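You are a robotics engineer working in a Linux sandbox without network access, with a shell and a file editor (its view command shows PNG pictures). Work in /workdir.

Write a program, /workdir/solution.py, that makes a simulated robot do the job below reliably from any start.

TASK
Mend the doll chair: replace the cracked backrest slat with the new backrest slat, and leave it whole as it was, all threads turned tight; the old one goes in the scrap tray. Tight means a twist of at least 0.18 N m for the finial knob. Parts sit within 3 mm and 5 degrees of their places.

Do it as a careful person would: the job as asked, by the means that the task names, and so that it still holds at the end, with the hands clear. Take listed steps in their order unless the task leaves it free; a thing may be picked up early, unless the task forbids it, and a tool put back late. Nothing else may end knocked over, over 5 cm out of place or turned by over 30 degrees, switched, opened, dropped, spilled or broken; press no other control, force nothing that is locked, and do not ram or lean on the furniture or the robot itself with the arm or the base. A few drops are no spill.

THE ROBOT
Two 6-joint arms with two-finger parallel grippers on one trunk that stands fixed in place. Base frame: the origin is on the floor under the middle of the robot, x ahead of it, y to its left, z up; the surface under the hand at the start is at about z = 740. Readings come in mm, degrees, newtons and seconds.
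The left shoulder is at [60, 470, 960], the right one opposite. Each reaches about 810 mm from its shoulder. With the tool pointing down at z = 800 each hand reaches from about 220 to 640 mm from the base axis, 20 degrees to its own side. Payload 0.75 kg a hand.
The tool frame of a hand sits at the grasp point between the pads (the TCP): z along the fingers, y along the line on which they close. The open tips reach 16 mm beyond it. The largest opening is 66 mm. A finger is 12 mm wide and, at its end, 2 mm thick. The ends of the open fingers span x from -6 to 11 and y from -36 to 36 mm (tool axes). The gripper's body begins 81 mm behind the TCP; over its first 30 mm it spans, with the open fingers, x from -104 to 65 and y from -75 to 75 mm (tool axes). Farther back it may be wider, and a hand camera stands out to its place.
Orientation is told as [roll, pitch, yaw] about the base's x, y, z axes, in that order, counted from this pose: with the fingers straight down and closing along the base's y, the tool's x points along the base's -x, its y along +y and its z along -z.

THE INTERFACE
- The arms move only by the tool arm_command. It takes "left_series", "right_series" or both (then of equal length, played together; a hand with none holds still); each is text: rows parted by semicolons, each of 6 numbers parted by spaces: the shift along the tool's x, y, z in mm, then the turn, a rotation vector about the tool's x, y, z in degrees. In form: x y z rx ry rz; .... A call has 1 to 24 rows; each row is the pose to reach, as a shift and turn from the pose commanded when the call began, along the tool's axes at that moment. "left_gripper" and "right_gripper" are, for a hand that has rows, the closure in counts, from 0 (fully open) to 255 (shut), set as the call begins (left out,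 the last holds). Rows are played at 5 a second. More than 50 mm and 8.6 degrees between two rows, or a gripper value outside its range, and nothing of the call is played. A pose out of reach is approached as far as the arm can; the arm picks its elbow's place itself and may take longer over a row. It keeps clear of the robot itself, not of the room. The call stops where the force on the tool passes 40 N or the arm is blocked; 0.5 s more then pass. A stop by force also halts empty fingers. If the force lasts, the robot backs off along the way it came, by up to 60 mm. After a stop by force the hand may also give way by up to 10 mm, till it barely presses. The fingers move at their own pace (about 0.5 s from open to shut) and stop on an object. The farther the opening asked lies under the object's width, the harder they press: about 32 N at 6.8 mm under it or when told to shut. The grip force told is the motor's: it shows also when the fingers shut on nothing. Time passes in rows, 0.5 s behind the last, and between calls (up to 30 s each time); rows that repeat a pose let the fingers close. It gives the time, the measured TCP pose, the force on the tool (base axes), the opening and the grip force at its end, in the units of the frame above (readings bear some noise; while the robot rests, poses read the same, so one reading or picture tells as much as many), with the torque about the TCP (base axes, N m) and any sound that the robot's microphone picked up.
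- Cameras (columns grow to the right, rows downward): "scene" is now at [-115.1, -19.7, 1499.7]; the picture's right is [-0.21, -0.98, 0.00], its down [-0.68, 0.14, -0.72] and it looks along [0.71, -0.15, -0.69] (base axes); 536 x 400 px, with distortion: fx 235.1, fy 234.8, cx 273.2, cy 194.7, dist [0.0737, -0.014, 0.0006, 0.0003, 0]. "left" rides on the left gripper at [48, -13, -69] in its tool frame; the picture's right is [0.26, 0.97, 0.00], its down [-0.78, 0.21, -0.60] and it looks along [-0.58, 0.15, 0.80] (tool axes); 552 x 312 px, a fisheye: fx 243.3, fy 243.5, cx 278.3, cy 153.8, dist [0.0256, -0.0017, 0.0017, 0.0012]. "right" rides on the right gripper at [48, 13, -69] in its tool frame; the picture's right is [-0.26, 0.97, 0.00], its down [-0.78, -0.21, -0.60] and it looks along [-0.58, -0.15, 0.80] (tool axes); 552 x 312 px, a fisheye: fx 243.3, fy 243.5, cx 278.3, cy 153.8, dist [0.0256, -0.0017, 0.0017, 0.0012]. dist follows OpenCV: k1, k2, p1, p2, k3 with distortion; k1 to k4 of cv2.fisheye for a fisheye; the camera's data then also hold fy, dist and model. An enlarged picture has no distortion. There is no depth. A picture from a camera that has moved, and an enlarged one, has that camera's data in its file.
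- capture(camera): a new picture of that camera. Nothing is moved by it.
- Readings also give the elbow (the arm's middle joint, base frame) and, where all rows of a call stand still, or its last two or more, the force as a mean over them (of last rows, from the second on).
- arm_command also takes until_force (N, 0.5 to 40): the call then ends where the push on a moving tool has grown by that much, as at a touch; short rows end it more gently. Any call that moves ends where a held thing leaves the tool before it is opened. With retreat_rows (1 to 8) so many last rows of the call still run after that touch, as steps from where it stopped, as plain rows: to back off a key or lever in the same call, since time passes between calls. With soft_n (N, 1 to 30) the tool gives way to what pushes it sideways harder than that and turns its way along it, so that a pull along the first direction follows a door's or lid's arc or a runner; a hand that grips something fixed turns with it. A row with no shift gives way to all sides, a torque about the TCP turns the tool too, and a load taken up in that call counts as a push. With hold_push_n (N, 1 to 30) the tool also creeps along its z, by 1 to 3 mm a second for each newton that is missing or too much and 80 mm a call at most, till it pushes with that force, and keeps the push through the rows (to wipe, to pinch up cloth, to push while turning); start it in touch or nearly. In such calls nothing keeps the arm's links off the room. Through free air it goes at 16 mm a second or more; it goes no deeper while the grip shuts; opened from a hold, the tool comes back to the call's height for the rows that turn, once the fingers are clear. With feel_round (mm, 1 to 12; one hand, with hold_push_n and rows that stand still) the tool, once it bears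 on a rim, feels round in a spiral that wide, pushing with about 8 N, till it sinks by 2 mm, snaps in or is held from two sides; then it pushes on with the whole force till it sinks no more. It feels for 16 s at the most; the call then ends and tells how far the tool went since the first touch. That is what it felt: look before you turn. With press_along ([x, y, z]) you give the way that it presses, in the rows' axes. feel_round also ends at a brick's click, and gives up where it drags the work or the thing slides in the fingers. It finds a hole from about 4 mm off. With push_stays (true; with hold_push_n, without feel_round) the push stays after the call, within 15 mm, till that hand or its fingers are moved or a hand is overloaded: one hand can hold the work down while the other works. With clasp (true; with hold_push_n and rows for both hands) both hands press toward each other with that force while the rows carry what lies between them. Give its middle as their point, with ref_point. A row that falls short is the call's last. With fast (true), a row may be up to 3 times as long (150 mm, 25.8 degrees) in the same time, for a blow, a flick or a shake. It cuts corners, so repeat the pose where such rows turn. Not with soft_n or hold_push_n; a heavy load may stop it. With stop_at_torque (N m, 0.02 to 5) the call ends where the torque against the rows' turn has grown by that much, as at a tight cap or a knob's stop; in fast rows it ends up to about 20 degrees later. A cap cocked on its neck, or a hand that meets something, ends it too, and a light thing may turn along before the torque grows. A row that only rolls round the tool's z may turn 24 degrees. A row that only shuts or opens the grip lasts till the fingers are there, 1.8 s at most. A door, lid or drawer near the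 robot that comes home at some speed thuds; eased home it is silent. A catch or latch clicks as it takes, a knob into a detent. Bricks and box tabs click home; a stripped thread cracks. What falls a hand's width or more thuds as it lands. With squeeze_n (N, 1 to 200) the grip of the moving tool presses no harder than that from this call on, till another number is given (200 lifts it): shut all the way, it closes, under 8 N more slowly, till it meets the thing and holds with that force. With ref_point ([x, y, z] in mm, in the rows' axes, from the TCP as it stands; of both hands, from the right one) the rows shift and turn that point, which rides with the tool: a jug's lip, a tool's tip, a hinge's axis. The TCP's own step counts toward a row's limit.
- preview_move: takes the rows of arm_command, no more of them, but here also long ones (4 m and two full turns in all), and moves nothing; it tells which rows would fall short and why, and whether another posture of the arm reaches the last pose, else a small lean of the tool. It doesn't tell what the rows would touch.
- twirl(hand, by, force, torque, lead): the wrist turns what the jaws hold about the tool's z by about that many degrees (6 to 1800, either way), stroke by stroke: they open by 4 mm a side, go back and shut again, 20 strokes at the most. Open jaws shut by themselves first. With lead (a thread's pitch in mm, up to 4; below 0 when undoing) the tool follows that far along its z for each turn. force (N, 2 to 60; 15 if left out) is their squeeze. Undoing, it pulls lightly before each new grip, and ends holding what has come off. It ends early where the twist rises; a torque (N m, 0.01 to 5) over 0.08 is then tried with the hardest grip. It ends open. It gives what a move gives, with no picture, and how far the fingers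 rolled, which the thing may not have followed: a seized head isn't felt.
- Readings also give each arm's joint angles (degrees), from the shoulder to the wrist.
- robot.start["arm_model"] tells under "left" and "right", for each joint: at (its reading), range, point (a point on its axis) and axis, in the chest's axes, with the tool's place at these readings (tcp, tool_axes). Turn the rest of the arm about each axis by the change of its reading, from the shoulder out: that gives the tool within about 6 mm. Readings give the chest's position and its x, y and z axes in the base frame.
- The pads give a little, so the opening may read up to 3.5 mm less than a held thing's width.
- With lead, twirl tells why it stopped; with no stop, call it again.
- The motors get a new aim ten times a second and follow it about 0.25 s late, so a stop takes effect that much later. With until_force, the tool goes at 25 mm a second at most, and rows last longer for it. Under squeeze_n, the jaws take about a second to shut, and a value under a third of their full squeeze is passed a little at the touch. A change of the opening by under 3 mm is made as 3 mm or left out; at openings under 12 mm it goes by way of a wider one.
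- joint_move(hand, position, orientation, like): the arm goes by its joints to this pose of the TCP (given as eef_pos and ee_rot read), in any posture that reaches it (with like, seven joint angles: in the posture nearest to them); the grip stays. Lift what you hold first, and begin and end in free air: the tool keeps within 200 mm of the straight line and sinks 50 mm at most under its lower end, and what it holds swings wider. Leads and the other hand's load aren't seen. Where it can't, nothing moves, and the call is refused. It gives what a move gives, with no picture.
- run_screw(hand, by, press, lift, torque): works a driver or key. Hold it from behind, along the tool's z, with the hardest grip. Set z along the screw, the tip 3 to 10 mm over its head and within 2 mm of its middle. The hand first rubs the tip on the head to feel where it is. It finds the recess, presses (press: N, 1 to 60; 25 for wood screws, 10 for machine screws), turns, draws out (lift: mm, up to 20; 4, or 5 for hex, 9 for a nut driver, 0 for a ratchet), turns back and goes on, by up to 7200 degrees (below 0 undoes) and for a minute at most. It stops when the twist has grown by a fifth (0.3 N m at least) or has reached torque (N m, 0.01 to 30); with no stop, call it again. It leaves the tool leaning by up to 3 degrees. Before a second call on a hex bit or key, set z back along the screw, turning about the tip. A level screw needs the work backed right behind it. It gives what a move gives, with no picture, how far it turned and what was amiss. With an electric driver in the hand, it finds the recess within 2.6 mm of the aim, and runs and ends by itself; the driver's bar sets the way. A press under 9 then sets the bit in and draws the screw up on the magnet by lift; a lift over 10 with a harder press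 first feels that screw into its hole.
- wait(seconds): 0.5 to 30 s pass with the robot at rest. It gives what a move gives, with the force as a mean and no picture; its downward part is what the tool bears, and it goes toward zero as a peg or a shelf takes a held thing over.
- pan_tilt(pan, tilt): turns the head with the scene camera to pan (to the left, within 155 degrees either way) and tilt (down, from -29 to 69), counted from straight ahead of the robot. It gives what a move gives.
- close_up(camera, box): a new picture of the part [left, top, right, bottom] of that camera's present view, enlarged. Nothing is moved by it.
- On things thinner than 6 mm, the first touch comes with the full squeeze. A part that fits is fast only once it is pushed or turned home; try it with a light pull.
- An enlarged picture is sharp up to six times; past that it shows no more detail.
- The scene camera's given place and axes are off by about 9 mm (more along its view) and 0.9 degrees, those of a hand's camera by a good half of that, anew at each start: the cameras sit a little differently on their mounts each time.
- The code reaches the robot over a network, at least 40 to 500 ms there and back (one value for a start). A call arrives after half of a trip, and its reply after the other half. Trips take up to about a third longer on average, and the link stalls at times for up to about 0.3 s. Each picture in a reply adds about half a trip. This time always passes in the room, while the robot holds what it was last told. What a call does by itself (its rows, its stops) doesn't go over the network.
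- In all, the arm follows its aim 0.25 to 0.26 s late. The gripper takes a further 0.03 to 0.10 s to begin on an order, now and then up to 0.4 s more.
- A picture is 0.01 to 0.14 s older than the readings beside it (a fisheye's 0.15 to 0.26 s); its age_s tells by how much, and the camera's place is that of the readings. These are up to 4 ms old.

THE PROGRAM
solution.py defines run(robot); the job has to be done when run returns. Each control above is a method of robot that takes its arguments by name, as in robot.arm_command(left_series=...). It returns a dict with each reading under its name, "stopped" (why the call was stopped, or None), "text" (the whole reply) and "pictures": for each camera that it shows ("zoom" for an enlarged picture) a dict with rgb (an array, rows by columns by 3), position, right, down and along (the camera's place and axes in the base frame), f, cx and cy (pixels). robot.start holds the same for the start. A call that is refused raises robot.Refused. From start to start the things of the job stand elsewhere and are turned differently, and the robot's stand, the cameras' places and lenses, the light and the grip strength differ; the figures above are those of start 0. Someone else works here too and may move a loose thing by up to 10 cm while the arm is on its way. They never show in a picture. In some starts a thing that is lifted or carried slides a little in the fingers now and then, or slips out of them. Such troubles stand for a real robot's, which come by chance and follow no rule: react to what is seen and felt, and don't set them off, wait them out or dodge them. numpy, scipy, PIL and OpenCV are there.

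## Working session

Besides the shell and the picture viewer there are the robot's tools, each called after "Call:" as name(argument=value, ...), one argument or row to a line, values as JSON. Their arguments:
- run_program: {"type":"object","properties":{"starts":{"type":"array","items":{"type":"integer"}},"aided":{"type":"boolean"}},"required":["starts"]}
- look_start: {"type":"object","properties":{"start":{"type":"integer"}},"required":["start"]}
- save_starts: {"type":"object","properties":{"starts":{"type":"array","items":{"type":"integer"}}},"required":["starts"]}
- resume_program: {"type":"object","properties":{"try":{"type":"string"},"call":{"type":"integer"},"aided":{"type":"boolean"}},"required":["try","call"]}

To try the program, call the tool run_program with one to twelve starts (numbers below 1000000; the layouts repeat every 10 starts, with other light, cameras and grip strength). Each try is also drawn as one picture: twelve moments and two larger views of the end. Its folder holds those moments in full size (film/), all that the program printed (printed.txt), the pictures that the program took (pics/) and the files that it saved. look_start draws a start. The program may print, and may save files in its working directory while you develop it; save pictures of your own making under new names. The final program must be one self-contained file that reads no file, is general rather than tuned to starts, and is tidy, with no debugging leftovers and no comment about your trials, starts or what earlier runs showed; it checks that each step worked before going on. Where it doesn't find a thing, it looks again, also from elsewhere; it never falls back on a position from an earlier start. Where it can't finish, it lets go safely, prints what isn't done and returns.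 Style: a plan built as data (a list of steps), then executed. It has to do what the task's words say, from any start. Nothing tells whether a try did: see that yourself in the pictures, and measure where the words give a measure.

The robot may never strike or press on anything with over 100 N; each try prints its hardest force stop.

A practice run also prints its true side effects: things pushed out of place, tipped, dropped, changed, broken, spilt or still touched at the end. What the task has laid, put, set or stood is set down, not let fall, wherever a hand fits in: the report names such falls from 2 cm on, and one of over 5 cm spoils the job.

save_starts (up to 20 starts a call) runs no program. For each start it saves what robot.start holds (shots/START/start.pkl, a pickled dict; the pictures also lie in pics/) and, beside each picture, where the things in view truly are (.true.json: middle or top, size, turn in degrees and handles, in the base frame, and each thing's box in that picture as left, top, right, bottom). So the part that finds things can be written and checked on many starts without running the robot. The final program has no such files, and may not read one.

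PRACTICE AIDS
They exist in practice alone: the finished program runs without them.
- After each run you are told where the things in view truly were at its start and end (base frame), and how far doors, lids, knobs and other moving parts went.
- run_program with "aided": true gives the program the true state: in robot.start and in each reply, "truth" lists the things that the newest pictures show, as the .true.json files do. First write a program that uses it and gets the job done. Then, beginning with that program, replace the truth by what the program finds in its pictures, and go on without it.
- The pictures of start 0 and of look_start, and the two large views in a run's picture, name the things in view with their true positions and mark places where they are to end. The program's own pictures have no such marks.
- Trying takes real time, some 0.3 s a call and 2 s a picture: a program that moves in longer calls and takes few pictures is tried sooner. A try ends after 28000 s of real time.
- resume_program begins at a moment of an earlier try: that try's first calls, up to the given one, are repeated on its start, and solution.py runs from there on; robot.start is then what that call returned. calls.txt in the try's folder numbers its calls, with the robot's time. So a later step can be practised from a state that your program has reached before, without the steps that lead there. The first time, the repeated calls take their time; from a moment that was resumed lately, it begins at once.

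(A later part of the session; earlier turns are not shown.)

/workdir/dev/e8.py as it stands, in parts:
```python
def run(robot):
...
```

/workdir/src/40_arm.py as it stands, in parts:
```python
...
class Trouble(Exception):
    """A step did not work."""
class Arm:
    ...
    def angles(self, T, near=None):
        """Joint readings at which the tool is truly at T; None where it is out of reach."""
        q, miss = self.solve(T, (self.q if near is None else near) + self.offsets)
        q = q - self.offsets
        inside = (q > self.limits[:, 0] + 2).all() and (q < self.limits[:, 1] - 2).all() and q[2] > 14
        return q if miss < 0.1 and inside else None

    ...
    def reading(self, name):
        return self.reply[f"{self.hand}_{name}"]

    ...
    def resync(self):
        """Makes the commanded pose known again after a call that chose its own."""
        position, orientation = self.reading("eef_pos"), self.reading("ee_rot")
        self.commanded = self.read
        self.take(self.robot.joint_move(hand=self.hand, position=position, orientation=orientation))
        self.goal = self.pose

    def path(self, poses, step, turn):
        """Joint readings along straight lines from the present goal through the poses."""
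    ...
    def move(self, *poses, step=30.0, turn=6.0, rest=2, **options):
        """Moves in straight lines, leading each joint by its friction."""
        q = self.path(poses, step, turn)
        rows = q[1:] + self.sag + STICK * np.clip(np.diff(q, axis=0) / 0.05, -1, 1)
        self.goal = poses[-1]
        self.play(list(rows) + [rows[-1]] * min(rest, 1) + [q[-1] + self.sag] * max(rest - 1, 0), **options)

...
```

```bash
cd /workdir && cat src/30_vision.py src/40_arm.py
```

```text
# ---------------------------------------------------------------- cameras

def given_pose(pic):
    axes = np.array([pic["right"], pic["down"], pic["along"]]).T
    return pose(Rotation.from_matrix(axes).as_matrix(), pic["position"])


def project(pic, X):
    """Pixels of points given in the camera's frame."""
    X = np.asarray(X, float).reshape(-1, 3)
    x, y = (X[:, :2] / np.maximum(X[:, 2:], 1e-3)).T
    k = pic.get("dist")
    if pic.get("model") == "fisheye":
        r = np.hypot(X[:, 0], X[:, 1]) + 1e-9
        t = np.arctan2(r, X[:, 2])
        bent = t * np.polyval([k[3], k[2], k[1], k[0], 1], t * t)
        x, y = X[:, 0] * bent / r, X[:, 1] * bent / r
    elif pic.get("model") == "radial":
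        r2 = np.minimum(x * x + y * y, 3.0)
        g = np.polyval([k[4], k[1], k[0], 1], r2)
        x, y = (x * g + 2 * k[2] * x * y + k[3] * (r2 + 2 * x * x),
                y * g + 2 * k[3] * x * y + k[2] * (r2 + 2 * y * y))
    return np.c_[pic["f"] * x + pic["cx"], pic.get("fy", pic["f"]) * y + pic["cy"]]


def rays(pic, uv):
    """Directions, in the camera's frame, of pixels of a picture without fisheye."""
    uv = np.asarray(uv, float).reshape(-1, 2)
    d = np.c_[(uv - [pic["cx"], pic["cy"]]) / pic["f"], np.ones(len(uv))]
    for _ in range(12):
        d[:, :2] += 0.8 * (uv - project(pic, d)) / pic["f"]
    return unit(d)


def features(pic):
    """Blueness, brightness and redness of each pixel, as logarithms, so that steps do not depend on the light."""
    if "features" not in pic:
        pic["colour"] = pic["rgb"].astype(np.float32)
        log = np.log(cv2.GaussianBlur(pic["colour"], (0, 0), 0.8) + 12)
        pic["features"] = np.dstack([log[..., 2] - log[..., 0], log.mean(2), log[..., 0] - log[..., 1]])
    return pic["features"]


def sample(image, uv):
    uv = uv.astype(np.float32)
    return cv2.remap(image, uv[..., 0], uv[..., 1], cv2.INTER_LINEAR, borderMode=cv2.BORDER_REPLICATE)


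# ---------------------------------------------------------------- fitting shapes to pictures
# A scene is a dict: name -> (solids, pose). A view is (picture, camera pose, scene, names to follow).

def cast(scene, origin, dirs):
    """Distance to, kind of and name of the first thing that each ray meets."""
    best = np.full(len(dirs), np.inf)
    kind = np.full(len(dirs), BACKGROUND)
    who = np.full(len(dirs), "", object)
    for name, (solids, T) in scene.items():
        o, d = xf(inv(T), origin), dirs @ T[:3, :3]
        for solid in solids:
            slope = d @ solid.planes[:, :3].T
            slope[slope == 0] = 1e-12
            t = -(solid.planes[:, :3] @ o + solid.planes[:, 3]) / slope
            near = np.where(slope < 0, t, -np.inf).max(1)
            far = np.where(slope > 0, t, np.inf).min(1)
            hit = (near < far) & (near > 0) & (near < best)
            best[hit], kind[hit], who[hit] = near[hit], solid.kind, name
    return best, kind, who


def contrast(inside, outside):
    """Weights on the features whose sum rises from the outside of an edge to its inside."""
    w = np.zeros((len(inside), 3))
    wood = (inside == OAK) | (inside == PALE)
    w[inside == BLUE] = (1.0, 0.0, -0.5)
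    w[wood] = (-0.3, 0.7, 0.0)
    w[wood & (outside == BLUE)] = (-1.0, 0.3, 0.0)
    w[(inside == PALE) & (outside == OAK)] = (1.0, 0.3, -1.0)
    w[(inside == OAK) & (outside == PALE)] = (-1.0, -0.3, 1.0)
    w[inside == RED] = (0.0, 0.0, 1.0)
    w[inside == DARK] = (0.0, -0.7, 0.0)
    return w


class Outline:
    """The points of a thing's outline that a camera should see, and the edges found for them."""

    def __init__(self, pic, C, scene, name, spacing=5.0):
        solids, T = scene[name]
        self.pic, self.name = pic, name
        eye = xf(inv(T), C[:3, 3])
        rows = [self.along(solid, eye, spacing / pic["f"]) for solid in solids if solid.track]
        rows = np.vstack(rows)
        P, along, out, kind = rows[:, :3], rows[:, 3:6], rows[:, 6:9], rows[:, 9].astype(int)
        reach = np.linalg.norm(P - eye, axis=1)
        pixel = reach[:, None] / pic["f"]
        _, inside, who = cast(scene, C[:3, 3], unit(xf(T, P - (0.3 + pixel) * out) - C[:3, 3]))
        depth, outside, _ = cast(scene, C[:3, 3], unit(xf(T, P + (1.2 + pixel) * out) - C[:3, 3]))
        seen = inv(C) @ T
        uv = project(pic, xf(seen, P))
        ok = (who == name) & (inside == kind) & (outside != kind) & (depth > reach - 4)
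        ok &= (xf(seen, P)[:, 2] > 20) & (uv > 4).all(1) & (uv < np.array(pic["rgb"].shape[1::-1]) - 5).all(1)
        self.P, self.uv, self.weights = P[ok], uv[ok], contrast(kind[ok], outside[ok])
        self.t = unit(project(pic, xf(seen, self.P + 0.5 * along[ok])) - self.uv)
        self.n = self.t[:, ::-1] * [1, -1]
        self.n *= np.sign(((project(pic, xf(seen, self.P + 0.5 * out[ok])) - self.uv) * self.n).sum(1))[:, None]

    @staticmethod
    def along(solid, eye, spacing):
        """Rows of point, direction, outward normal and kind along the silhouette of one solid."""
        a, b, n1, n2 = solid.edges.transpose(1, 0, 2)
        sil = (((eye - a) * n1).sum(1) > 0) != (((eye - a) * n2).sum(1) > 0)
        a, b, n1, n2 = a[sil], b[sil], n1[sil], n2[sil]
        length, t, view = np.linalg.norm(b - a, axis=1), unit(b - a), (a + b) / 2 - eye
        across = np.cross(t, view)
        out = unit(across) * np.sign((across * (n1 + n2)).sum(1))[:, None]
        trim = np.minimum(1.5 * solid.bevel, 0.25 * length)
        span = length - 2 * trim
        count = (span * np.linalg.norm(across, axis=1) / (view * view).sum(1) / spacing + 0.5).astype(int)
        e = np.repeat(np.arange(len(a)), count)
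        u = (np.arange(len(e)) - np.repeat(np.cumsum(count) - count, count) + 0.5) / count[e]
        first = a + solid.bevel * (out - (n1 + n2) / (1 + (n1 * n2).sum(1))[:, None])
        return np.c_[first[e] + (trim[e] + u * span[e])[:, None] * t[e], t[e], out[e], np.full(len(e), solid.kind)]

    def seek(self, reach):
        """Finds each point's edge within `reach` pixels along its normal, to a fraction of a pixel."""
        R = int(np.ceil(reach))
        s = np.arange(-R - 5, R + 5.1)
        grid = self.uv[:, None] + s[None, :, None] * self.n[:, None]
        feat = sum(sample(features(self.pic), grid + k * self.t[:, None]) for k in (-1.5, 0, 1.5)) / 3
        colour = sum(sample(self.pic["colour"], grid + k * self.t[:, None]) for k in (-1.5, -0.5, 0.5, 1.5)) / 4
        level = (feat * self.weights[:, None]).sum(2)
        step = level[:, 4:-6] - level[:, 6:-4]
        wide = np.pad(step, ((0, 0), (1, 1)), constant_values=np.inf)
        step = step * ((step >= wide[:, :-2]) & (step >= wide[:, 2:]))
        k = np.argmax(np.minimum(step, 0.3) * (1 - 0.6 * np.abs(s[5:-5]) / R), 1)
        i = np.arange(len(k))
        window = colour[i[:, None], k[:, None] + np.arange(1, 10)]
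        change = window[:, 1:3].mean(1) - window[:, 6:8].mean(1)
        slope = np.maximum(((window[:, :-1] - window[:, 1:]) * change[:, None]).sum(2), 0) + 1e-6
        x, at = np.arange(8) - 3.5, np.zeros(len(k))
        for _ in range(3):
            mass = slope ** 2 * np.exp(-0.5 * ((x - at[:, None]) / 1.5) ** 2)
            at = (mass * x).sum(1) / mass.sum(1)
        self.found = self.uv + (s[k + 5] + at)[:, None] * self.n
        self.trust = np.clip((step[i, k] - 0.03) / 0.12, 0, 1) * (np.abs(at) < 2.5)

    def miss(self, C, scene):
        seen = project(self.pic, xf(inv(C) @ scene[self.name][1], self.P))
        return ((seen - self.found) * self.n).sum(1)


class Fit:
    """Finds the parameters x, about 0 within sigma, for which views(x) agree with the pictures' edges."""

    def __init__(self, views, sigma, reaches=(8, 5, 3, 3), x=None, spacing=5.0):
        sigma = np.asarray(sigma, float)
        self.x = np.zeros(len(sigma)) if x is None else np.array(x, float)
        self.information = np.diag(sigma ** -2)
        self.tally = {}
        for reach in reaches:
            lines = [(i, Outline(pic, C, scene, name, spacing))
                     for i, (pic, C, scene, names) in enumerate(views(self.x)) for name in names]
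            lines = [(i, line) for i, line in lines if len(line.P)]
            if not lines:
                return
            for _, line in lines:
                line.seek(reach)

            def misses(x):
                now = views(x)
                return np.concatenate([line.miss(*now[i][1:3]) for i, line in lines])

            trust = np.concatenate([line.trust for _, line in lines])
            r = misses(self.x)
            J = np.array([(misses(self.x + d) - r) / 0.01 for d in 0.01 * np.eye(len(sigma))]).T
            step = np.zeros(len(sigma))
            for scale in np.maximum(reach / np.array([1.5, 2, 3, 4, 5]), 0.6):
                w = trust / (1 + ((r + J @ step) / scale) ** 2) ** 2 / scale ** 2
                self.information = J.T @ (w[:, None] * J) + np.diag(sigma ** -2)
                step = -np.linalg.solve(self.information, J.T @ (w * r) + self.x / sigma ** 2)
            self.x = self.x + step
        now = views(self.x)
        for i, line in lines:
            good = (np.abs(line.miss(*now[i][1:3])) < 1.2) & (line.trust > 0.2)
            self.tally[i, line.name] = np.array([good.sum(), len(good)])

    def agreement(self, name=None):
        """The share of outline points that lie on an edge; 0 where too few of them are in view."""
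        good, total = sum((t for (_, n), t in self.tally.items() if name in (None, n)), np.zeros(2))
        return good / total if total >= 12 else 0.0


def slide(pic, C, scene, names, span, rolls=(0,), cells=12):
    """Slides and rolls an outline over the picture, up to span pixels. Returns score, points before and after."""
    lines = [Outline(pic, C, scene, name, 7.0) for name in names]
    uv, n, weights = (np.vstack([getattr(line, a) for line in lines]) for a in ("uv", "n", "weights"))
    if len(uv) < 8:
        return -1.0, uv, uv
    cell = span / cells
    feat = cv2.GaussianBlur(features(pic), (0, 0), cell * 0.5)
    steps = np.arange(-cells, cells + 1) * cell
    shifts = np.array([(a, b) for a in steps for b in steps])[:, None]
    best = (-1.0, uv, uv)
    for roll in rolls:
        R = rz(roll)[:2, :2]
        u, m = (uv - uv.mean(0)) @ R.T + uv.mean(0), n @ R.T * max(1.5, cell)
        rise = sample(feat, u - m + shifts) - sample(feat, u + m + shifts)
        score = np.clip((rise * weights).sum(2), -0.1, 0.3).mean(1)
        if score.max() > best[0]:
            best = (score.max(), uv, u + shifts[np.argmax(score)])
    return best


def orbit(C, v, about):
    """The camera at C, shifted by v[:3] and turned by v[3:6] about a point."""
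    return shift(*about) @ se3(v) @ shift(*-np.asarray(about)) @ C


def place_camera(pic, C, scene, names, about, doubt):
    """The camera pose at which the named things look as they do; C may be off by `doubt` degrees."""
    starts = [C]
    if doubt > 1:
        _, before, after = slide(pic, C, scene, names, np.radians(doubt) * pic["f"], np.linspace(-0.7, 0.7, 5) * doubt)
        if len(before) >= 8:
            starts = [C @ pose(Rotation.align_vectors(rays(pic, before), rays(pic, after))[0].as_matrix())]
    best = None
    for reaches in ((12, 8, 5, 3, 3), (22, 16, 12, 8, 5, 3, 3), (6, 5, 4, 3, 3)):
        fit = Fit(lambda x: [(pic, orbit(starts[0], x, about), scene, names)], [25] * 3 + [6] * 3, reaches)
        if best is None or fit.agreement() > best.agreement():
            best = fit
        if best.agreement() > 0.8:
            break
    return orbit(starts[0], best.x, about), best


# ---------------------------------------------------------------- the arms

JOINTS = [0, 1, 3, 4, 5, 6]  # the readings' third joint does not move
STICK = np.array([0.30, 0.50, 0.42, 0.33, 0.15, 0.30])  # how far a command must lead a joint to move it
SAG = np.array([0.0, -0.25, -0.05, 0.0, -0.1, 0.0])  # first guess of the lead that holds a joint still


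class Trouble(Exception):
    """A step did not work."""


class Arm:
    """One arm. Poses given to it and told by it are true ones: readings corrected by `offsets`."""

    def __init__(self, robot, hand):
        self.robot, self.hand, self.reply = robot, hand, robot.start
        model, chest = robot.start["arm_model"][hand], np.array(robot.start["chest position"])
        self.zero, self.limits = np.array(model["at"])[JOINTS], np.array(model["range"])[JOINTS]
        self.points, self.axes = np.array(model["point"])[JOINTS] + chest, unit(np.array(model["axis"])[JOINTS])
        self.tool = pose(Rotation.from_matrix(np.array(model["tool_axes"]).T).as_matrix(), model["tcp"] + chest)
        self.offsets, self.sag, self.trace = np.zeros(6), SAG.copy(), []
        self.take(robot.start)
        self.commanded = self.read
        self.lens = robot.start["pictures"][hand]
        self.mount = self.given_mount = inv(self.read) @ given_pose(self.lens)
        self.goal = self.pose

    def chain(self, q):
        """Tool pose, joint axes and points on them at the joint angles q."""
        T, axes, points = EYE, [], []
        for axis, point, angle in zip(self.axes, self.points, q - self.zero):
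            axes.append(T[:3, :3] @ axis)
            points.append(xf(T, point))
            R = rot(axis * angle)
            T = T @ pose(R, point - R @ point)
        return T @ self.tool, np.array(axes), np.array(points)

    def solve(self, T, q):
        """Joint angles near q for the tool pose T, and how far they miss it."""
        for _ in range(40):
            F, axes, points = self.chain(q)
            miss = np.r_[T[:3, 3] - F[:3, 3], 3.5 * rotvec(T[:3, :3] @ F[:3, :3].T)]
            if np.abs(miss).max() < 1e-3:
                break
            J = np.vstack([np.radians(np.cross(axes, F[:3, 3] - points)).T, 3.5 * axes.T])
            step = np.linalg.solve(J.T @ J + 1e-3 * np.eye(6), J.T @ miss)
            q = q + step * min(1.0, 20 / np.abs(step).max())
        return q, np.abs(miss).max()

    def angles(self, T, near=None):
        """Joint readings at which the tool is truly at T; None where it is out of reach."""
        q, miss = self.solve(T, (self.q if near is None else near) + self.offsets)
        q = q - self.offsets
        inside = (q > self.limits[:, 0] + 2).all() and (q < self.limits[:, 1] - 2).all() and q[2] > 14
        return q if miss < 0.1 and inside else None

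    def take(self, reply):
        self.reply = reply
        R = Rotation.from_euler("xyz", self.reading("ee_rot"), degrees=True).as_matrix() @ DOWN
        self.read = pose(R, self.reading("eef_pos"))
        self.q = self.solve(self.read, np.array(self.reading("joint angles"))[JOINTS])[0]
        return reply

    def reading(self, name):
        return self.reply[f"{self.hand}_{name}"]

    @property
    def pose(self):
        return self.chain(self.q + self.offsets)[0]

    def play(self, joint_rows, opening=None, **options):
        """Commands a series of joint readings."""
        for first in range(0, len(joint_rows), 24):
            poses = [self.chain(q)[0] for q in joint_rows[first:first + 24]]
            rows = [" ".join(f"{v:.3f}" for v in six(inv(self.commanded) @ T)) for T in poses]
            options[f"{self.hand}_series"] = "; ".join(rows)
            if opening is not None:
                options[f"{self.hand}_gripper"] = int(round(255 * (1 - np.clip(opening, 0, 66) / 66)))
            self.take(self.robot.arm_command(**options))
            self.commanded = poses[-1]
            if self.reply["stopped"]:
                self.resync()
                raise Trouble(f"the {self.hand} arm was stopped: {self.reply['stopped']}")

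    def resync(self):
        """Makes the commanded pose known again after a call that chose its own."""
        position, orientation = self.reading("eef_pos"), self.reading("ee_rot")
        self.commanded = self.read
        self.take(self.robot.joint_move(hand=self.hand, position=position, orientation=orientation))
        self.goal = self.pose

    def path(self, poses, step, turn):
        """Joint readings along straight lines from the present goal through the poses."""
        A, rows = self.goal, [self.angles(self.goal)]
        rows[0] = self.q if rows[0] is None else rows[0]
        for B in poses:
            far, angle = gap(A, B)
            count = max(1, int(np.ceil(max(far / step, angle / turn))))
            for k in range(1, count + 1):
                rows.append(self.angles(between(A, B, k / count), rows[-1]))
                if rows[-1] is None:
                    raise Trouble(f"the {self.hand} arm does not reach {np.round(B[:3, 3])}")
            A = B
        return np.array(rows)

    def move(self, *poses, step=30.0, turn=6.0, rest=2, **options):
        """Moves in straight lines, leading each joint by its friction."""
        q = self.path(poses, step, turn)
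        rows = q[1:] + self.sag + STICK * np.clip(np.diff(q, axis=0) / 0.05, -1, 1)
        self.goal = poses[-1]
        self.play(list(rows) + [rows[-1]] * min(rest, 1) + [q[-1] + self.sag] * max(rest - 1, 0), **options)

    def settle(self, T=None, within=0.5, tries=6):
        """Brings the tool to rest at T. Friction makes a joint lag by the same amount each time that it arrives
        from the same side, so a short run-up is repeated and its command corrected."""
        self.goal = self.goal if T is None else T
        target = self.path([self.goal], 30, 6)[-1]
        lower = self.solve(shift(z=-1) @ self.goal, target + self.offsets)[0] - self.offsets
        side = np.where(lower - target < -0.02, -1.0, 1.0)
        lead = self.sag + side * STICK * 0.8
        for k in range(tries):
            back = side * (2 * STICK + 0.4)
            self.play([target + lead - u * back for u in (1, 1, 0.5, 0, 0)])
            far, angle = gap(self.pose, self.goal)
            self.trace.append(round(float(far), 2))
            if far < within and angle < within:
                break
            lead += (target - self.q) * (1.0 if k == 0 else 0.6)
        self.lead = lead
        return far
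```

```bash
cd /workdir && cat dev/dbg.py dev/load.py dev/e7.py dev/e8.py; cat runs/011_start6/calls.txt; cat runs/011_start6/printed.txt
```

```text
import pickle
from PIL import Image
np.set_printoptions(precision=2, suppress=True, linewidth=160)
def draw(pic, C, scene, names, k=1):
    im = cv2.resize(pic['rgb'], None, fx=k, fy=k, interpolation=cv2.INTER_CUBIC) if k != 1 else pic['rgb'].copy()
    im = np.ascontiguousarray(im)
    for n in names:
        sc = dict(scene)
        if not any(s.track for s in scene[n][0]): sc[n] = ([Solid(s.points, s.kind) for s in scene[n][0]], scene[n][1])
        for u in Outline(pic, C, sc, n, 4.0 / k).uv:
            u = np.round((u + 0.5) * k - 0.5).astype(int); im[u[1], u[0]] = (0, 255, 0)
    return im
def truth(r, name):
    t = r['truth']; t = t['things'] if isinstance(t, dict) else t
    return [x for x in t if x['name'] == name]
def slim(p): return {k: v for k, v in p.items() if k not in ('features', 'colour')}
import glob
for f in sorted(glob.glob('/workdir/src/*.py'))+['/workdir/dev/dbg.py']: exec(compile(open(f).read(),f,'exec'))
ABOUT=np.array([0,-40,150.])
CORNERS=np.array([[x,y,z] for x in(-95,95) for y,z in((14,275),(-142,0),(-142,120),(14,0))])
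def whole(W): return dict(chair=(CHAIR,W),rail=(RAIL,W@shift(z=221)),k0=(KNOB,W@shift(75,0,241)),k1=(KNOB,W@shift(-75,0,241)),up=(SLAT,W@shift(z=197)),low=(SLAT,W@shift(z=151)))
def zoom(robot,cam,lens,C,pts,pad=6):
    uv=project(lens,xf(inv(C),pts)); h,w=lens['rgb'].shape[:2]
    lo=np.clip(uv.min(0)-pad,0,[w-20,h-20]); hi=np.clip(uv.max(0)+pad,lo+15,[w-1,h-1])
    return robot.close_up(camera=cam,box=[int(v) for v in (*lo,*hi)])['pictures']['zoom']
def aim(a,target,yaw,pitch,roll,dist,ray=(0,-.15,1)):
    R=rz(yaw)@rot((0,-pitch,0))@DOWN@rot((roll,0,0))
    return pose(R,np.array(target)-R@xf(a.mount,unit(np.array(ray,float))*dist))
def tips(op): return np.array([[x,s*(op/2+3),z] for x,z in((10,18),(-3,18),(-6,2),(12,2)) for s in(-1,1)])
def solve_cal(a,views,W,fing=None):
    def f(x):
        Wc=shift(x[0],x[1],x[3])@W@pose(rz(x[2])); X=a.given_mount@se3(x[4:10]); r=[]
        for q,C,L in views:
            P=inv(Wc)@a.chain(q+x[10:])[0]@X
            r.append(L@six(shift(*-ABOUT)@P@inv(C)@shift(*ABOUT)))
        if fing is not None: r.append(fing[1]@(x[4:10]-fing[0]))
        return np.r_[np.concatenate(r),x/[100,100,30,1,6,6,6,.6,.6,.6,.01,.6,.8,4,4,4]]
    s=least_squares(f,np.zeros(16),loss='soft_l1'); x=s.x
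    a.offsets=x[10:]; a.mount=a.given_mount@se3(x[4:10]); a.goal=a.pose
    print('cal',x[:4],x[4:10],x[10:],'res',np.linalg.norm(s.fun[:6*len(views)].reshape(-1,6),axis=1))
    return shift(x[0],x[1],x[3])@W@pose(rz(x[2])),x[4:10]
def calibrate(robot,a,W):
    views=[];pics=[]
    for yaw,pitch,roll,dist,op in [(0,10,0,330,66),(-30,25,12,320,66),(20,30,-15,300,50),(60,10,15,330,50),(100,20,-12,300,66),(125,10,10,300,40),(50,30,0,360,66)]:
        for d in range(dist,420,15):
            T=aim(a,xf(W,ABOUT),yaw,pitch,roll,d)
            if T[2,3]>1050 and a.angles(T) is not None: break
        else: print('skip',yaw); continue
        a.move(T,step=40,turn=8,rest=3,opening=op); op=a.reading('opening')
        C=a.pose@a.mount
        p=zoom(robot,a.hand,a.lens,C,np.vstack([xf(W,CORNERS),xf(a.pose,tips(op))]),14)
        sc=whole(EYE); F=fingers(op)
        C,fit=place_camera(p,inv(W)@C,sc,['chair','rail'],ABOUT,8)
        sc['fingers']=(F,C@inv(a.mount))
        C,fit=place_camera(p,C,sc,['chair','rail'],ABOUT,0)
        cov=np.linalg.inv(fit.information)+np.diag(np.repeat([.3,.08],3)**2)
        print('view',yaw,round(fit.agreement(),2),end='; ')
        if fit.agreement()>.7: views.append((a.q.copy(),C,np.linalg.cholesky(np.linalg.inv(cov)).T))
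        pics.append((p,op))
    W,x=solve_cal(a,views,W)
    ends=[[finger(s,op,20,True) for s in(-1,1)] for p,op in pics]
    hide=[[box((-40,40),(-60,60),(-30,-1),DARK,track=False)] for p,op in pics]
    fit=Fit(lambda v:[(p,a.given_mount@se3(x+v),dict(f=(e,EYE),h=(h,EYE)),['f']) for (p,op),e,h in zip(pics,ends,hide)],[2,2,2,.4,.4,.4],(14,10,6,4,3),spacing=3)
    print('fingers',fit.agreement(),fit.x)
    cov=np.linalg.inv(fit.information); 
    k=np.zeros((6,6)); about=xf(inv(a.given_mount),[4,0,12])
    W,x=solve_cal(a,views,W,(x+fit.x,np.linalg.cholesky(np.linalg.inv(4*cov+np.diag(np.repeat([.15,.05],3)**2))).T))
    return W,views
def show(a,tag=''):
    r=a.reply;print(tag,r['time'],'p',a.pose[:3,3],'err',six(inv(a.goal)@a.pose),'F',a.reading('ft_force'),a.reading('torque'),'op',a.reading('opening'),a.reading('finger_force'),r['stopped'] or '')
def tr(r,*names):
    for n in names:
        for t in truth(r,n): print('   truth',n,t['centre'],t['yaw'],t['tilt'])
def ungl(robot):
    l=Arm(robot,'left'); l.move(pose(DOWN,(300,330,1130)),step=45,turn=8); return l
def run(robot):
    a=Arm(robot,'right'); l=ungl(robot)
    t=truth(robot.start,'crest rail')[0]
    W,views=calibrate(robot,a,flat(*t['centre'][:2],t['yaw']))
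    G=W@pose(rot((0,10,0))@rz(180)@DOWN,(0,0,239))
    a.move(G@shift(z=-45),opening=50)
    a.settle(within=.01,tries=5); print(a.trace); a.trace=[]
    a.move(G@shift(z=-20))
    a.settle(within=.01,tries=5); print(a.trace)
    a.move(G,step=8); show(a,'at')
    sl=robot.start['pictures']['scene']
    zoom(robot,'scene',sl,given_pose(sl),xf(W,CORNERS),15)
    a.move(G,opening=0,rest=6); show(a,'shut')
    for dz in(5,10,15,20,25):
        a.move(shift(z=dz)@G,step=3); show(a,dz)
    r=robot.capture(camera='scene'); tr(r,'doll chair','crest rail')
    zoom(robot,'scene',sl,given_pose(sl),xf(W,CORNERS),15)
    c=xf(W,(0,-64,0)); turn=shift(*c)@pose(rz(-20))@shift(*-c)
    a.move(turn@shift(z=25)@G,turn=3); show(a,'turned')
    r=robot.capture(camera='scene'); tr(r,'doll chair','crest rail')
    a.move(turn@G,step=4); show(a,'down')
    a.move(a.goal,opening=50,rest=5)
    a.move(a.goal@shift(z=-40))
    r=robot.capture(camera='scene'); tr(r,'doll chair','crest rail')
1 1.9 s arm_command
2 4.8 s arm_command
3 5.0 s close_up
4 7.6 s arm_command
5 7.8 s close_up
6 10.6 s arm_command
7 10.8 s close_up
8 13.8 s arm_command
9 14.0 s close_up
10 16.4 s arm_command
11 16.7 s close_up
12 20.1 s arm_command
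13 21.1 s joint_move
view 0 0.88; skip -30
view 20 0.93; view 60 0.95; view 100 0.83; view 125 0.82; Traceback (most recent call last):
  File "<frozen runpy>", line 203, in _run_module_as_main
  File "<frozen runpy>", line 88, in _run_code
  File "solution.py", line 603, in run
    W,views=calibrate(robot,a,flat(*t['centre'][:2],t['yaw']))
            ~~~~~~~~~^^^^^^^^^^^^^^^^^^^^^^^^^^^^^^^^^^^^^^^^^
  File "solution.py", line 573, in calibrate
    a.move(T,step=40,turn=8,rest=3,opening=op); op=a.reading('opening')
    ~~~~~~^^^^^^^^^^^^^^^^^^^^^^^^^^^^^^^^^^^^
  File "solution.py", line 505, in move
    self.play(list(rows) + [rows[-1]] * min(rest, 1) + [q[-1] + self.sag] * max(rest - 1, 0), **options)
    ~~~~~~~~~^^^^^^^^^^^^^^^^^^^^^^^^^^^^^^^^^^^^^^^^^^^^^^^^^^^^^^^^^^^^^^^^^^^^^^^^^^^^^^^^^^^^^^^^^^^
  File "solution.py", line 477, in play
    raise Trouble(f"the {self.hand} arm was stopped: {self.reply['stopped']}")
<run_path>.Trouble: the right arm was stopped: None
```

```bash
cd /workdir && ls runs/011_start6 runs/011_start6/film runs/011_start6/pics; ls start0 start0/pics shots/0 shots/0/* | head -50
```

```text
runs/011_start6:
calls.txt
film
film.png
pics
printed.txt
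solution.py

runs/011_start6/film:
00_0s.png
01_0s.png
02_5s.png
03_5s.png
04_5s.png
05_11s.png
06_11s.png
07_16s.png
08_16s.png
09_16s.png
10_21s.png
11_21s.png

runs/011_start6/pics:
000_left.json
000_left.png
000_right.json
000_right.png
000_scene.json
000_scene.png
003_zoom.json
003_zoom.png
006_zoom.json
006_zoom.png
009_zoom.json
009_zoom.png
011_zoom.json
011_zoom.png
014_zoom.json
014_zoom.png
shots/0/start.pkl

shots/0:
pics
start.pkl

shots/0/pics:
000_left.json
000_left.png
000_left.true.json
000_right.json
000_right.png
000_right.true.json
000_scene.json
000_scene.png
000_scene.true.json

start0:
pics

start0/pics:
000_left.json
000_left.png
000_right.json
000_right.png
000_scene.json
000_scene.png
```

View /workdir/runs/011_start6/film.png

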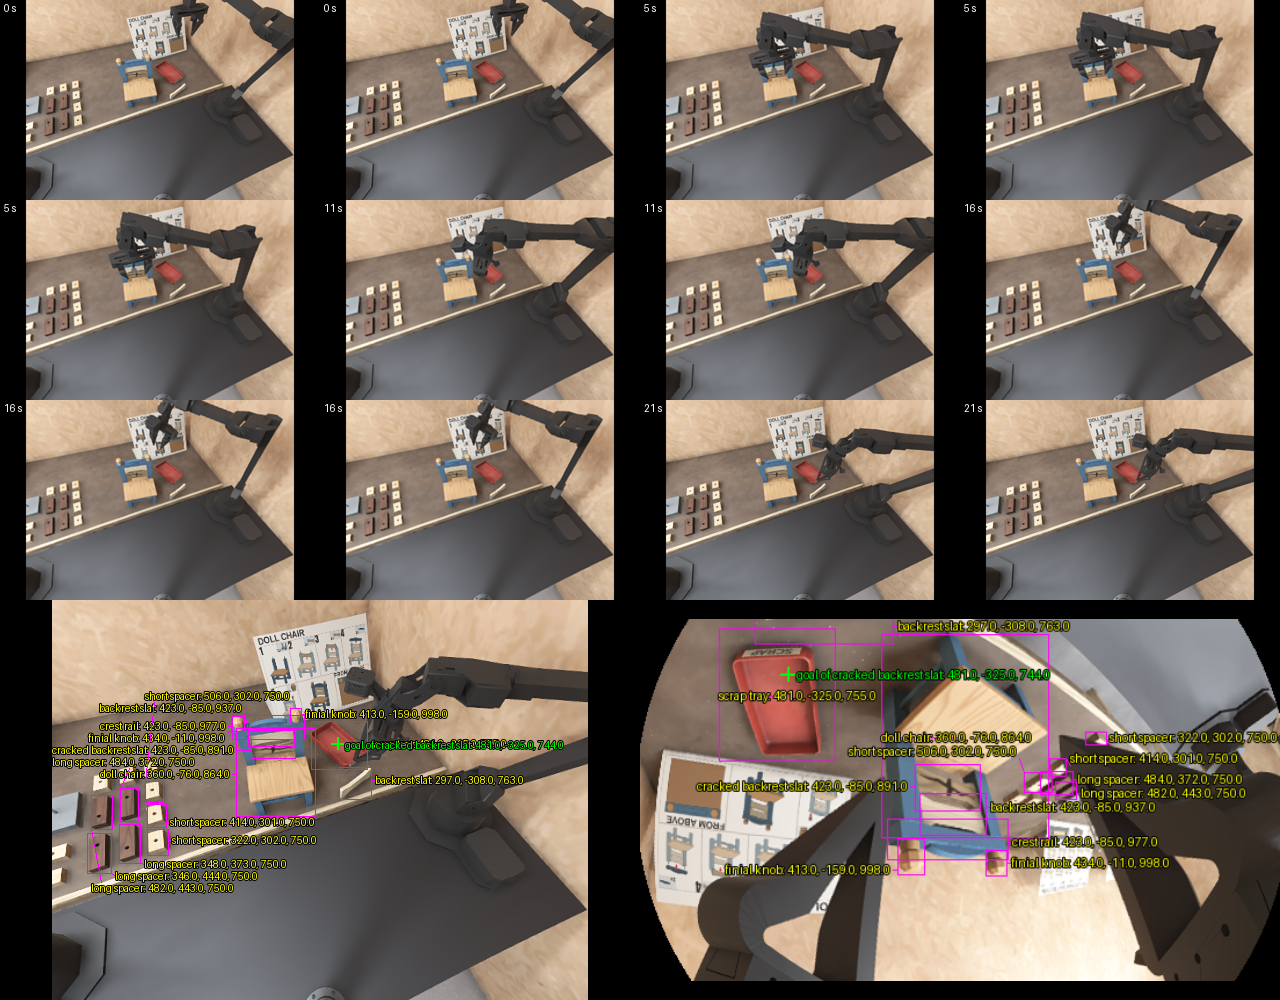

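View /workdir/start0/pics/000_scene.png

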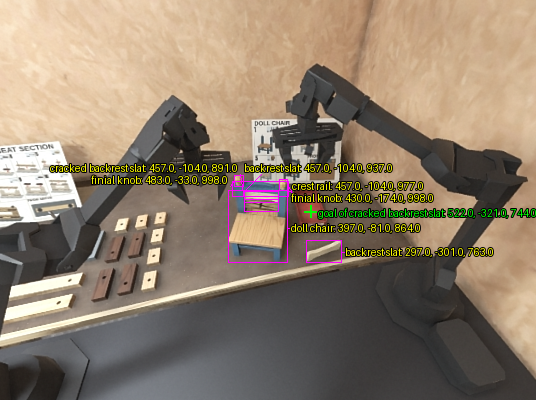

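```bash
cd /workdir && python3 -c "
import json
d=json.load(open('shots/0/pics/000_scene.true.json'))
for t in (d['things'] if isinstance(d,dict) else d): print(t)
"
```

```text
{'name': 'doll chair', 'centre': [397.0, -81.0, 864.0], 'size': [184.0, 156.0, 249.0], 'yaw': -111.0, 'tilt': 0, 'foot_top_z': [740.0, 989.0], 'box': [228, 190, 287, 262]}
{'name': 'backrest slat', 'centre': [297.0, -301.0, 763.0], 'size': [136.0, 12.0, 46.0], 'yaw': -79.0, 'tilt': 0, 'foot_top_z': [740.0, 786.0], 'box': [306, 240, 341, 262]}
{'name': 'backrest slat', 'centre': [457.0, -104.0, 937.0], 'size': [136.0, 12.0, 46.0], 'yaw': -111.0, 'tilt': 0, 'foot_top_z': [914.0, 960.0], 'box': [244, 191, 278, 202]}
{'name': 'crest rail', 'centre': [457.0, -104.0, 977.0], 'size': [188.0, 28.0, 32.0], 'yaw': -111.0, 'tilt': 0, 'foot_top_z': [961.0, 992.0], 'box': [232, 181, 288, 196]}
{'name': 'finial knob', 'centre': [483.0, -33.0, 998.0], 'size': [28.0, 28.0, 34.0], 'yaw': -111.0, 'tilt': 0, 'foot_top_z': [981.0, 1015.0], 'box': [234, 175, 243, 186]}
{'name': 'finial knob', 'centre': [430.0, -174.0, 998.0], 'size': [28.0, 28.0, 34.0], 'yaw': -111.0, 'tilt': 0, 'foot_top_z': [981.0, 1015.0], 'box': [279, 179, 287, 190]}
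{'name': 'cracked backrest slat', 'centre': [457.0, -104.0, 891.0], 'size': [136.0, 12.0, 46.0], 'yaw': -111.0, 'tilt': 0, 'foot_top_z': [868.0, 914.0], 'box': [244, 199, 278, 211]}
{'name': 'doll scrap', 'top': [522.0, -321.0, 744.0], 'size': [104.0, 194.0], 'yaw': -97.0}
```

```bash
cd /workdir && python3 - <<'E'
import re
s=open('src/40_arm.py').read()
s=s.replace('''            if self.reply["stopped"]:
                self.resync()
                raise Trouble(f"the {self.hand} arm was stopped: {self.reply['stopped']}")
''','''            why = self.reply["stopped"]
            if why:
                print("STOP", self.reply["text"])
                self.resync()
                raise Trouble(f"the {self.hand} arm was stopped: {why}")
''')
open('src/40_arm.py','w').write(s)
s=open('dev/e7.py').read()
s=s.replace("        a.move(T,step=40,turn=8,rest=3,opening=op); op=a.reading('opening')\n","""        try: a.move(T,step=40,turn=8,rest=3,opening=op)
        except Trouble as e: print(e, T[:3,3], a.q, a.angles(T)); a.move(T,opening=op,rest=3)
        op=a.reading('opening')
""")
open('dev/e7.py','w').write(s)
s=open('dev/e8.py').read()
s=s.replace("def run(robot):\n","def run(robot):\n    import os; print(os.getcwd(), os.path.exists('/workdir/runs/011_start6/calls.txt'))\n")
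open('dev/e8.py','w').write(s)
E
./build.sh dev/dbg.py dev/e7.py dev/e8.py; cat build.sh
```

```text
#!/bin/bash
# build.sh [extra files] : concatenates the sources into solution.py
cd /workdir; cat src/*.py "$@" > solution.py
```

Call:
run_program(
  starts=[6],
  aided=true,
)

```text
start 6: the program ran to its end; ended at 68 s after 43 calls; force stops 0; side effects: none; picture: runs/012_start6/film.png
truly, at the start (base frame, mm): doll chair middle [360.0, -76.0, 864.0], turned -98.0 degrees; backrest slat middle [297.0, -308.0, 763.0], turned -70.0 degrees; backrest slat middle [423.0, -85.0, 937.0], turned -98.0 degrees; crest rail middle [423.0, -85.0, 977.0], turned -98.0 degrees; finial knob middle [434.0, -11.0, 998.0], turned -98.0 degrees; finial knob middle [413.0, -159.0, 998.0], turned -98.0 degrees; cracked backrest slat middle [423.0, -85.0, 891.0], turned -98.0 degrees; doll scrap top [481.0, -325.0, 744.0], turned -71.0 degrees; long spacer middle [346.0, 444.0, 750.0], turned 1.0 degrees; scrap tray middle [481.0, -325.0, 755.0], turned -71.0 degrees; long spacer middle [348.0, 373.0, 750.0], turned -180.0 degrees; short spacer middle [322.0, 302.0, 750.0], turned 0.0 degrees; long spacer middle [482.0, 443.0, 750.0], turned 179.0 degrees
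truly, at the end (base frame, mm): doll chair middle [365.0, -81.0, 864.0], turned -118.0 degrees; backrest slat middle [297.0, -308.0, 763.0], turned -70.0 degrees; backrest slat middle [422.0, -111.0, 937.0], turned -118.0 degrees; crest rail middle [422.0, -111.0, 977.0], turned -118.0 degrees; finial knob middle [457.0, -45.0, 998.0], turned -118.0 degrees; finial knob middle [387.0, -177.0, 998.0], turned -118.0 degrees; cracked backrest slat middle [422.0, -111.0, 891.0], turned -118.0 degrees; doll scrap top [481.0, -325.0, 744.0], turned -71.0 degrees; scrap tray middle [481.0, -325.0, 755.0], turned -71.0 degrees; short spacer middle [322.0, 302.0, 750.0], turned 0.0 degrees; long spacer middle [348.0, 373.0, 750.0], turned -180.0 degrees; short spacer middle [414.0, 301.0, 750.0], turned 2.0 degrees; long spacer middle [346.0, 444.0, 750.0], turned 1.0 degrees; long spacer middle [484.0, 372.0, 750.0], turned -1.0 degrees; short spacer middle [506.0, 302.0, 750.0], turned -1.0 degrees; long spacer middle [482.0, 443.0, 750.0], turned 179.0 degrees
's z of: [160.0, -180.0]
the right upper arm leant on something, up to 26 N
chest position: [0.0, 0.2, 959.9]
chest axes: [[1.0, 0.0, 0.0], [0.0, 1.0, -0.0002], [0.0, 0.0002, 1.0]]
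head pan, tilt: [-22.0, 57.9]
stops so far: 1
stopped in row 12 (right hand): the arm was blocked (upper arm on something outside); the commanded pose is now the measured one
the right arm was stopped: stopped in row 12 (right hand): the arm was blocked (upper arm on something outside); the commanded pose is now the measured one [ 205.23 -240.86 1055.15] [ 59.12 -34.39 127.66  -5.11  58.48   8.99] [ 62.04 -35.76 127.66  -6.99  58.88  14.05]
view 50 0.96; cal [-13.78  16.28   1.37  -1.42] [-4.8  -2.88 -6.62  0.15  0.12  0.11] [-0.   -0.01 -0.32  5.42  1.12 -0.71] res [2.95 0.82 3.09 1.85 3.31 4.13]
fingers 0.0 [0. 0. 0. 0. 0. 0.]
cal [ 0.04  0.11 -0.01 -0.51] [-4.79 -3.03 -6.41  0.15  0.12  0.11] [-0.    0.   -0.28  5.42  1.08 -0.71] res [2.89 0.75 3.08 1.8  3.26 4.2 ]
[11.02, 4.38, 2.11, 1.83, 1.4]
[11.15, 2.85, 2.14, 0.98, 2.5]
at 47.4 p [409.94 -69.67 966.81] err [ 2.73 -0.8   9.93 -0.57  1.01 -0.09] F [0.8, -0.5, -0.8] [0.0, -0.02, 0.03] op 50.2 0.2 
shut 50.0 p [409.74 -69.67 966.81] err [ 2.76 -0.6   9.93 -0.57  1.02 -0.09] F [1.9, 0.6, 1.0] [-0.05, -0.15, -0.04] op 27.0 32.7 
5 51.6 p [407.8  -71.65 967.02] err [ 5.75  1.1  14.26 -0.96  1.63  0.07] F [-2.2, -2.8, -4.7] [-0.1, -0.11, 0.03] op 27.0 33.1 
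10 53.1 p [408.83 -72.34 971.93] err [ 6.32 -0.01 14.25 -0.75  1.84  0.16] F [-1.6, -2.3, -5.8] [-0.09, -0.09, 0.01] op 27.0 32.7 
15 54.6 p [408.75 -71.95 977.43] err [ 5.86  0.11 13.83 -0.74  1.85  0.26] F [-1.4, -0.9, -6.0] [-0.11, -0.23, 0.0] op 27.0 32.8 
20 56.1 p [409.   -71.55 981.83] err [ 5.55 -0.09 14.49 -0.76  1.85  0.18] F [-0.2, -0.3, -6.0] [-0.11, -0.21, 0.03] op 27.0 33.3 
25 57.7 p [408.24 -72.16 985.43] err [ 6.47  0.6  15.75 -0.94  2.17  0.39] F [-3.4, -3.5, -8.2] [-0.04, -0.26, -0.01] op 27.0 33.2 
   truth doll chair [362.0, -80.0, 881.0] -98.0 2
   truth crest rail [422.0, -88.0, 995.0] -98.0 2
turned 60.8 p [403.54 -92.07 975.44] err [ 6.24 -1.55 25.94 -0.54  3.14  0.06] F [3.9, 4.8, -5.7] [-0.11, -0.14, 0.04] op 27.0 33.1 
   truth doll chair [363.0, -82.0, 870.0] -118.0 3
   truth crest rail [417.0, -107.0, 985.0] -118.0 3
down 63.8 p [407.87 -95.41 966.86] err [ 4.41 -6.91  9.59  0.1   1.24  0.75] F [4.0, 1.5, 3.5] [0.07, 0.19, 0.15] op 27.0 32.7 
   truth doll chair [365.0, -81.0, 864.0] -118.0 0
   truth crest rail [422.0, -111.0, 977.0] -118.0 0
```

```bash
cd /workdir && head -c 2500 runs/012_start6/printed.txt; cat runs/012_start6/calls.txt | tr '\n' ';'
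```

```text
/workdir/runs/012_start6 True
view 0 0.89; skip -30
view 20 0.93; view 60 0.96; view 100 0.83; view 125 0.82; STOP time: 20.0
left_eef_pos: [300.6, 329.7, 1131.2]
left_ee_rot: [0.5, -0.3, 0.1]
left_ft_force: [1.4, -0.5, 0.4]
left_torque: [0.03, 0.05, -0.02]
left_opening: 66.1
left_finger_force: 0.1
left_joint angles: [30.7, -13.9, 0.0, 91.3, -0.6, 102.7, 30.6]
left_elbow: [48.0, 477.1, 1266.1]
right_eef_pos: [214.0, -242.1, 1050.7]
right_ee_rot: [-0.8, -29.0, 51.7]
right_ft_force: [-0.6, 0.3, -2.8]
right_torque: [-0.03, 0.03, -0.03]
right_opening: 66.1
right_finger_force: 0.0
right_joint angles: [59.1, -34.4, 0.0, 127.4, -5.1, 58.4, 9.1]
right_elbow: [-2.1, -573.9, 1241.2]
right joints allow a turn about the tool's z of: [160.0, -180.0]
the right upper arm leant on something, up to 26 N
chest position: [0.0, 0.2, 959.9]
chest axes: [[1.0, 0.0, 0.0], [0.0, 1.0, -0.0002], [0.0, 0.0002, 1.0]]
head pan, tilt: [-22.0, 57.9]
stops so far: 1
stopped in row 12 (right hand): the arm was blocked (upper arm on something outside); the commanded pose is now the measured one
the right arm was stopped: stopped in row 12 (right hand): the arm was blocked (upper arm on something outside); the commanded pose is now the measured one [ 205.23 -240.86 1055.15] [ 59.12 -34.39 127.66  -5.11  58.48   8.99] [ 62.04 -35.76 127.66  -6.99  58.88  14.05]
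view 50 0.96; cal [-13.78  16.28   1.37  -1.42] [-4.8  -2.88 -6.62  0.15  0.12  0.11] [-0.   -0.01 -0.32  5.42  1.12 -0.71] res [2.95 0.82 3.09 1.85 3.31 4.13]
fingers 0.0 [0. 0. 0. 0. 0. 0.]
cal [ 0.04  0.11 -0.01 -0.51] [-4.79 -3.03 -6.41  0.15  0.12  0.11] [-0.    0.   -0.28  5.42  1.08 -0.71] res [2.89 0.75 3.08 1.8  3.26 4.2 ]
[11.02, 4.38, 2.11, 1.83, 1.4]
[11.15, 2.85, 2.14, 0.98, 2.5]
at 47.4 p [409.94 -69.67 966.81] err [ 2.73 -0.8   9.93 -0.57  1.01 -0.09] F [0.8, -0.5, -0.8] [0.0, -0.02, 0.03] op 50.2 0.2 
shut 50.0 p [409.74 -69.67 966.81] err [ 2.76 -0.6   9.93 -0.57  1.02 -0.09] F [1.9, 0.6, 1.0] [-0.05, -0.15, -0.04] op 27.0 32.7 
5 51.6 p [407.8  -71.65 967.02] err [ 5.75  1.1  14.26 -0.96  1.63  0.07] F [-2.2, -2.8, -4.7] [-0.1, -0.11, 0.03] op 27.0 33.1 
10 53.1 p [408.83 -72.34 971.93] err [ 6.32 -0.01 14.25 -0.75  1.84  0.16] F [-1.6, -2.3, -5.8] [-0.09, -0.09, 0.01] op 27.0 32.7 
15 54.6 p [408.75 -71.95 977.43] err [ 5.86  0.11 13.83 -0.74  1.85  0.26] F [-1.4, -0.9, -6.0] [-0.11, -0.23, 0.0] op 27.0 32.8 
20 56.1 p [409.   -71.55 981.83] err [ 5.55 -0.09 14.49 -0.76  1.85  0.18] F [-0.2, -0.3, -6.0] [-0.11, -0.21 1.9 s arm_command;2 4.8 s arm_command;3 5.0 s close_up;4 7.7 s arm_command;5 7.9 s close_up;6 10.7 s arm_command;7 10.9 s close_up;8 13.9 s arm_command;9 14.1 s close_up;10 16.5 s arm_command;11 16.7 s close_up;12 20.0 s arm_command;13 21.0 s joint_move;14 22.5 s arm_command;15 22.7 s close_up;16 26.9 s arm_command;17 28.8 s arm_command;18 30.6 s arm_command;19 32.3 s arm_command;20 34.0 s arm_command;21 35.7 s arm_command;22 37.0 s arm_command;23 38.8 s arm_command;24 40.5 s arm_command;25 42.2 s arm_command;26 43.9 s arm_command;27 45.6 s arm_command;28 47.4 s arm_command;29 47.6 s close_up;30 50.0 s arm_command;31 51.6 s arm_command;32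 53.1 s arm_command;33 54.6 s arm_command;34 56.1 s arm_command;35 57.7 s arm_command;36 57.9 s capture;37 58.2 s close_up;38 60.8 s arm_command;39 61.0 s capture;40 63.8 s arm_command;41 66.0 s arm_command;42 67.6 s arm_command;43 67.8 s capture;
```

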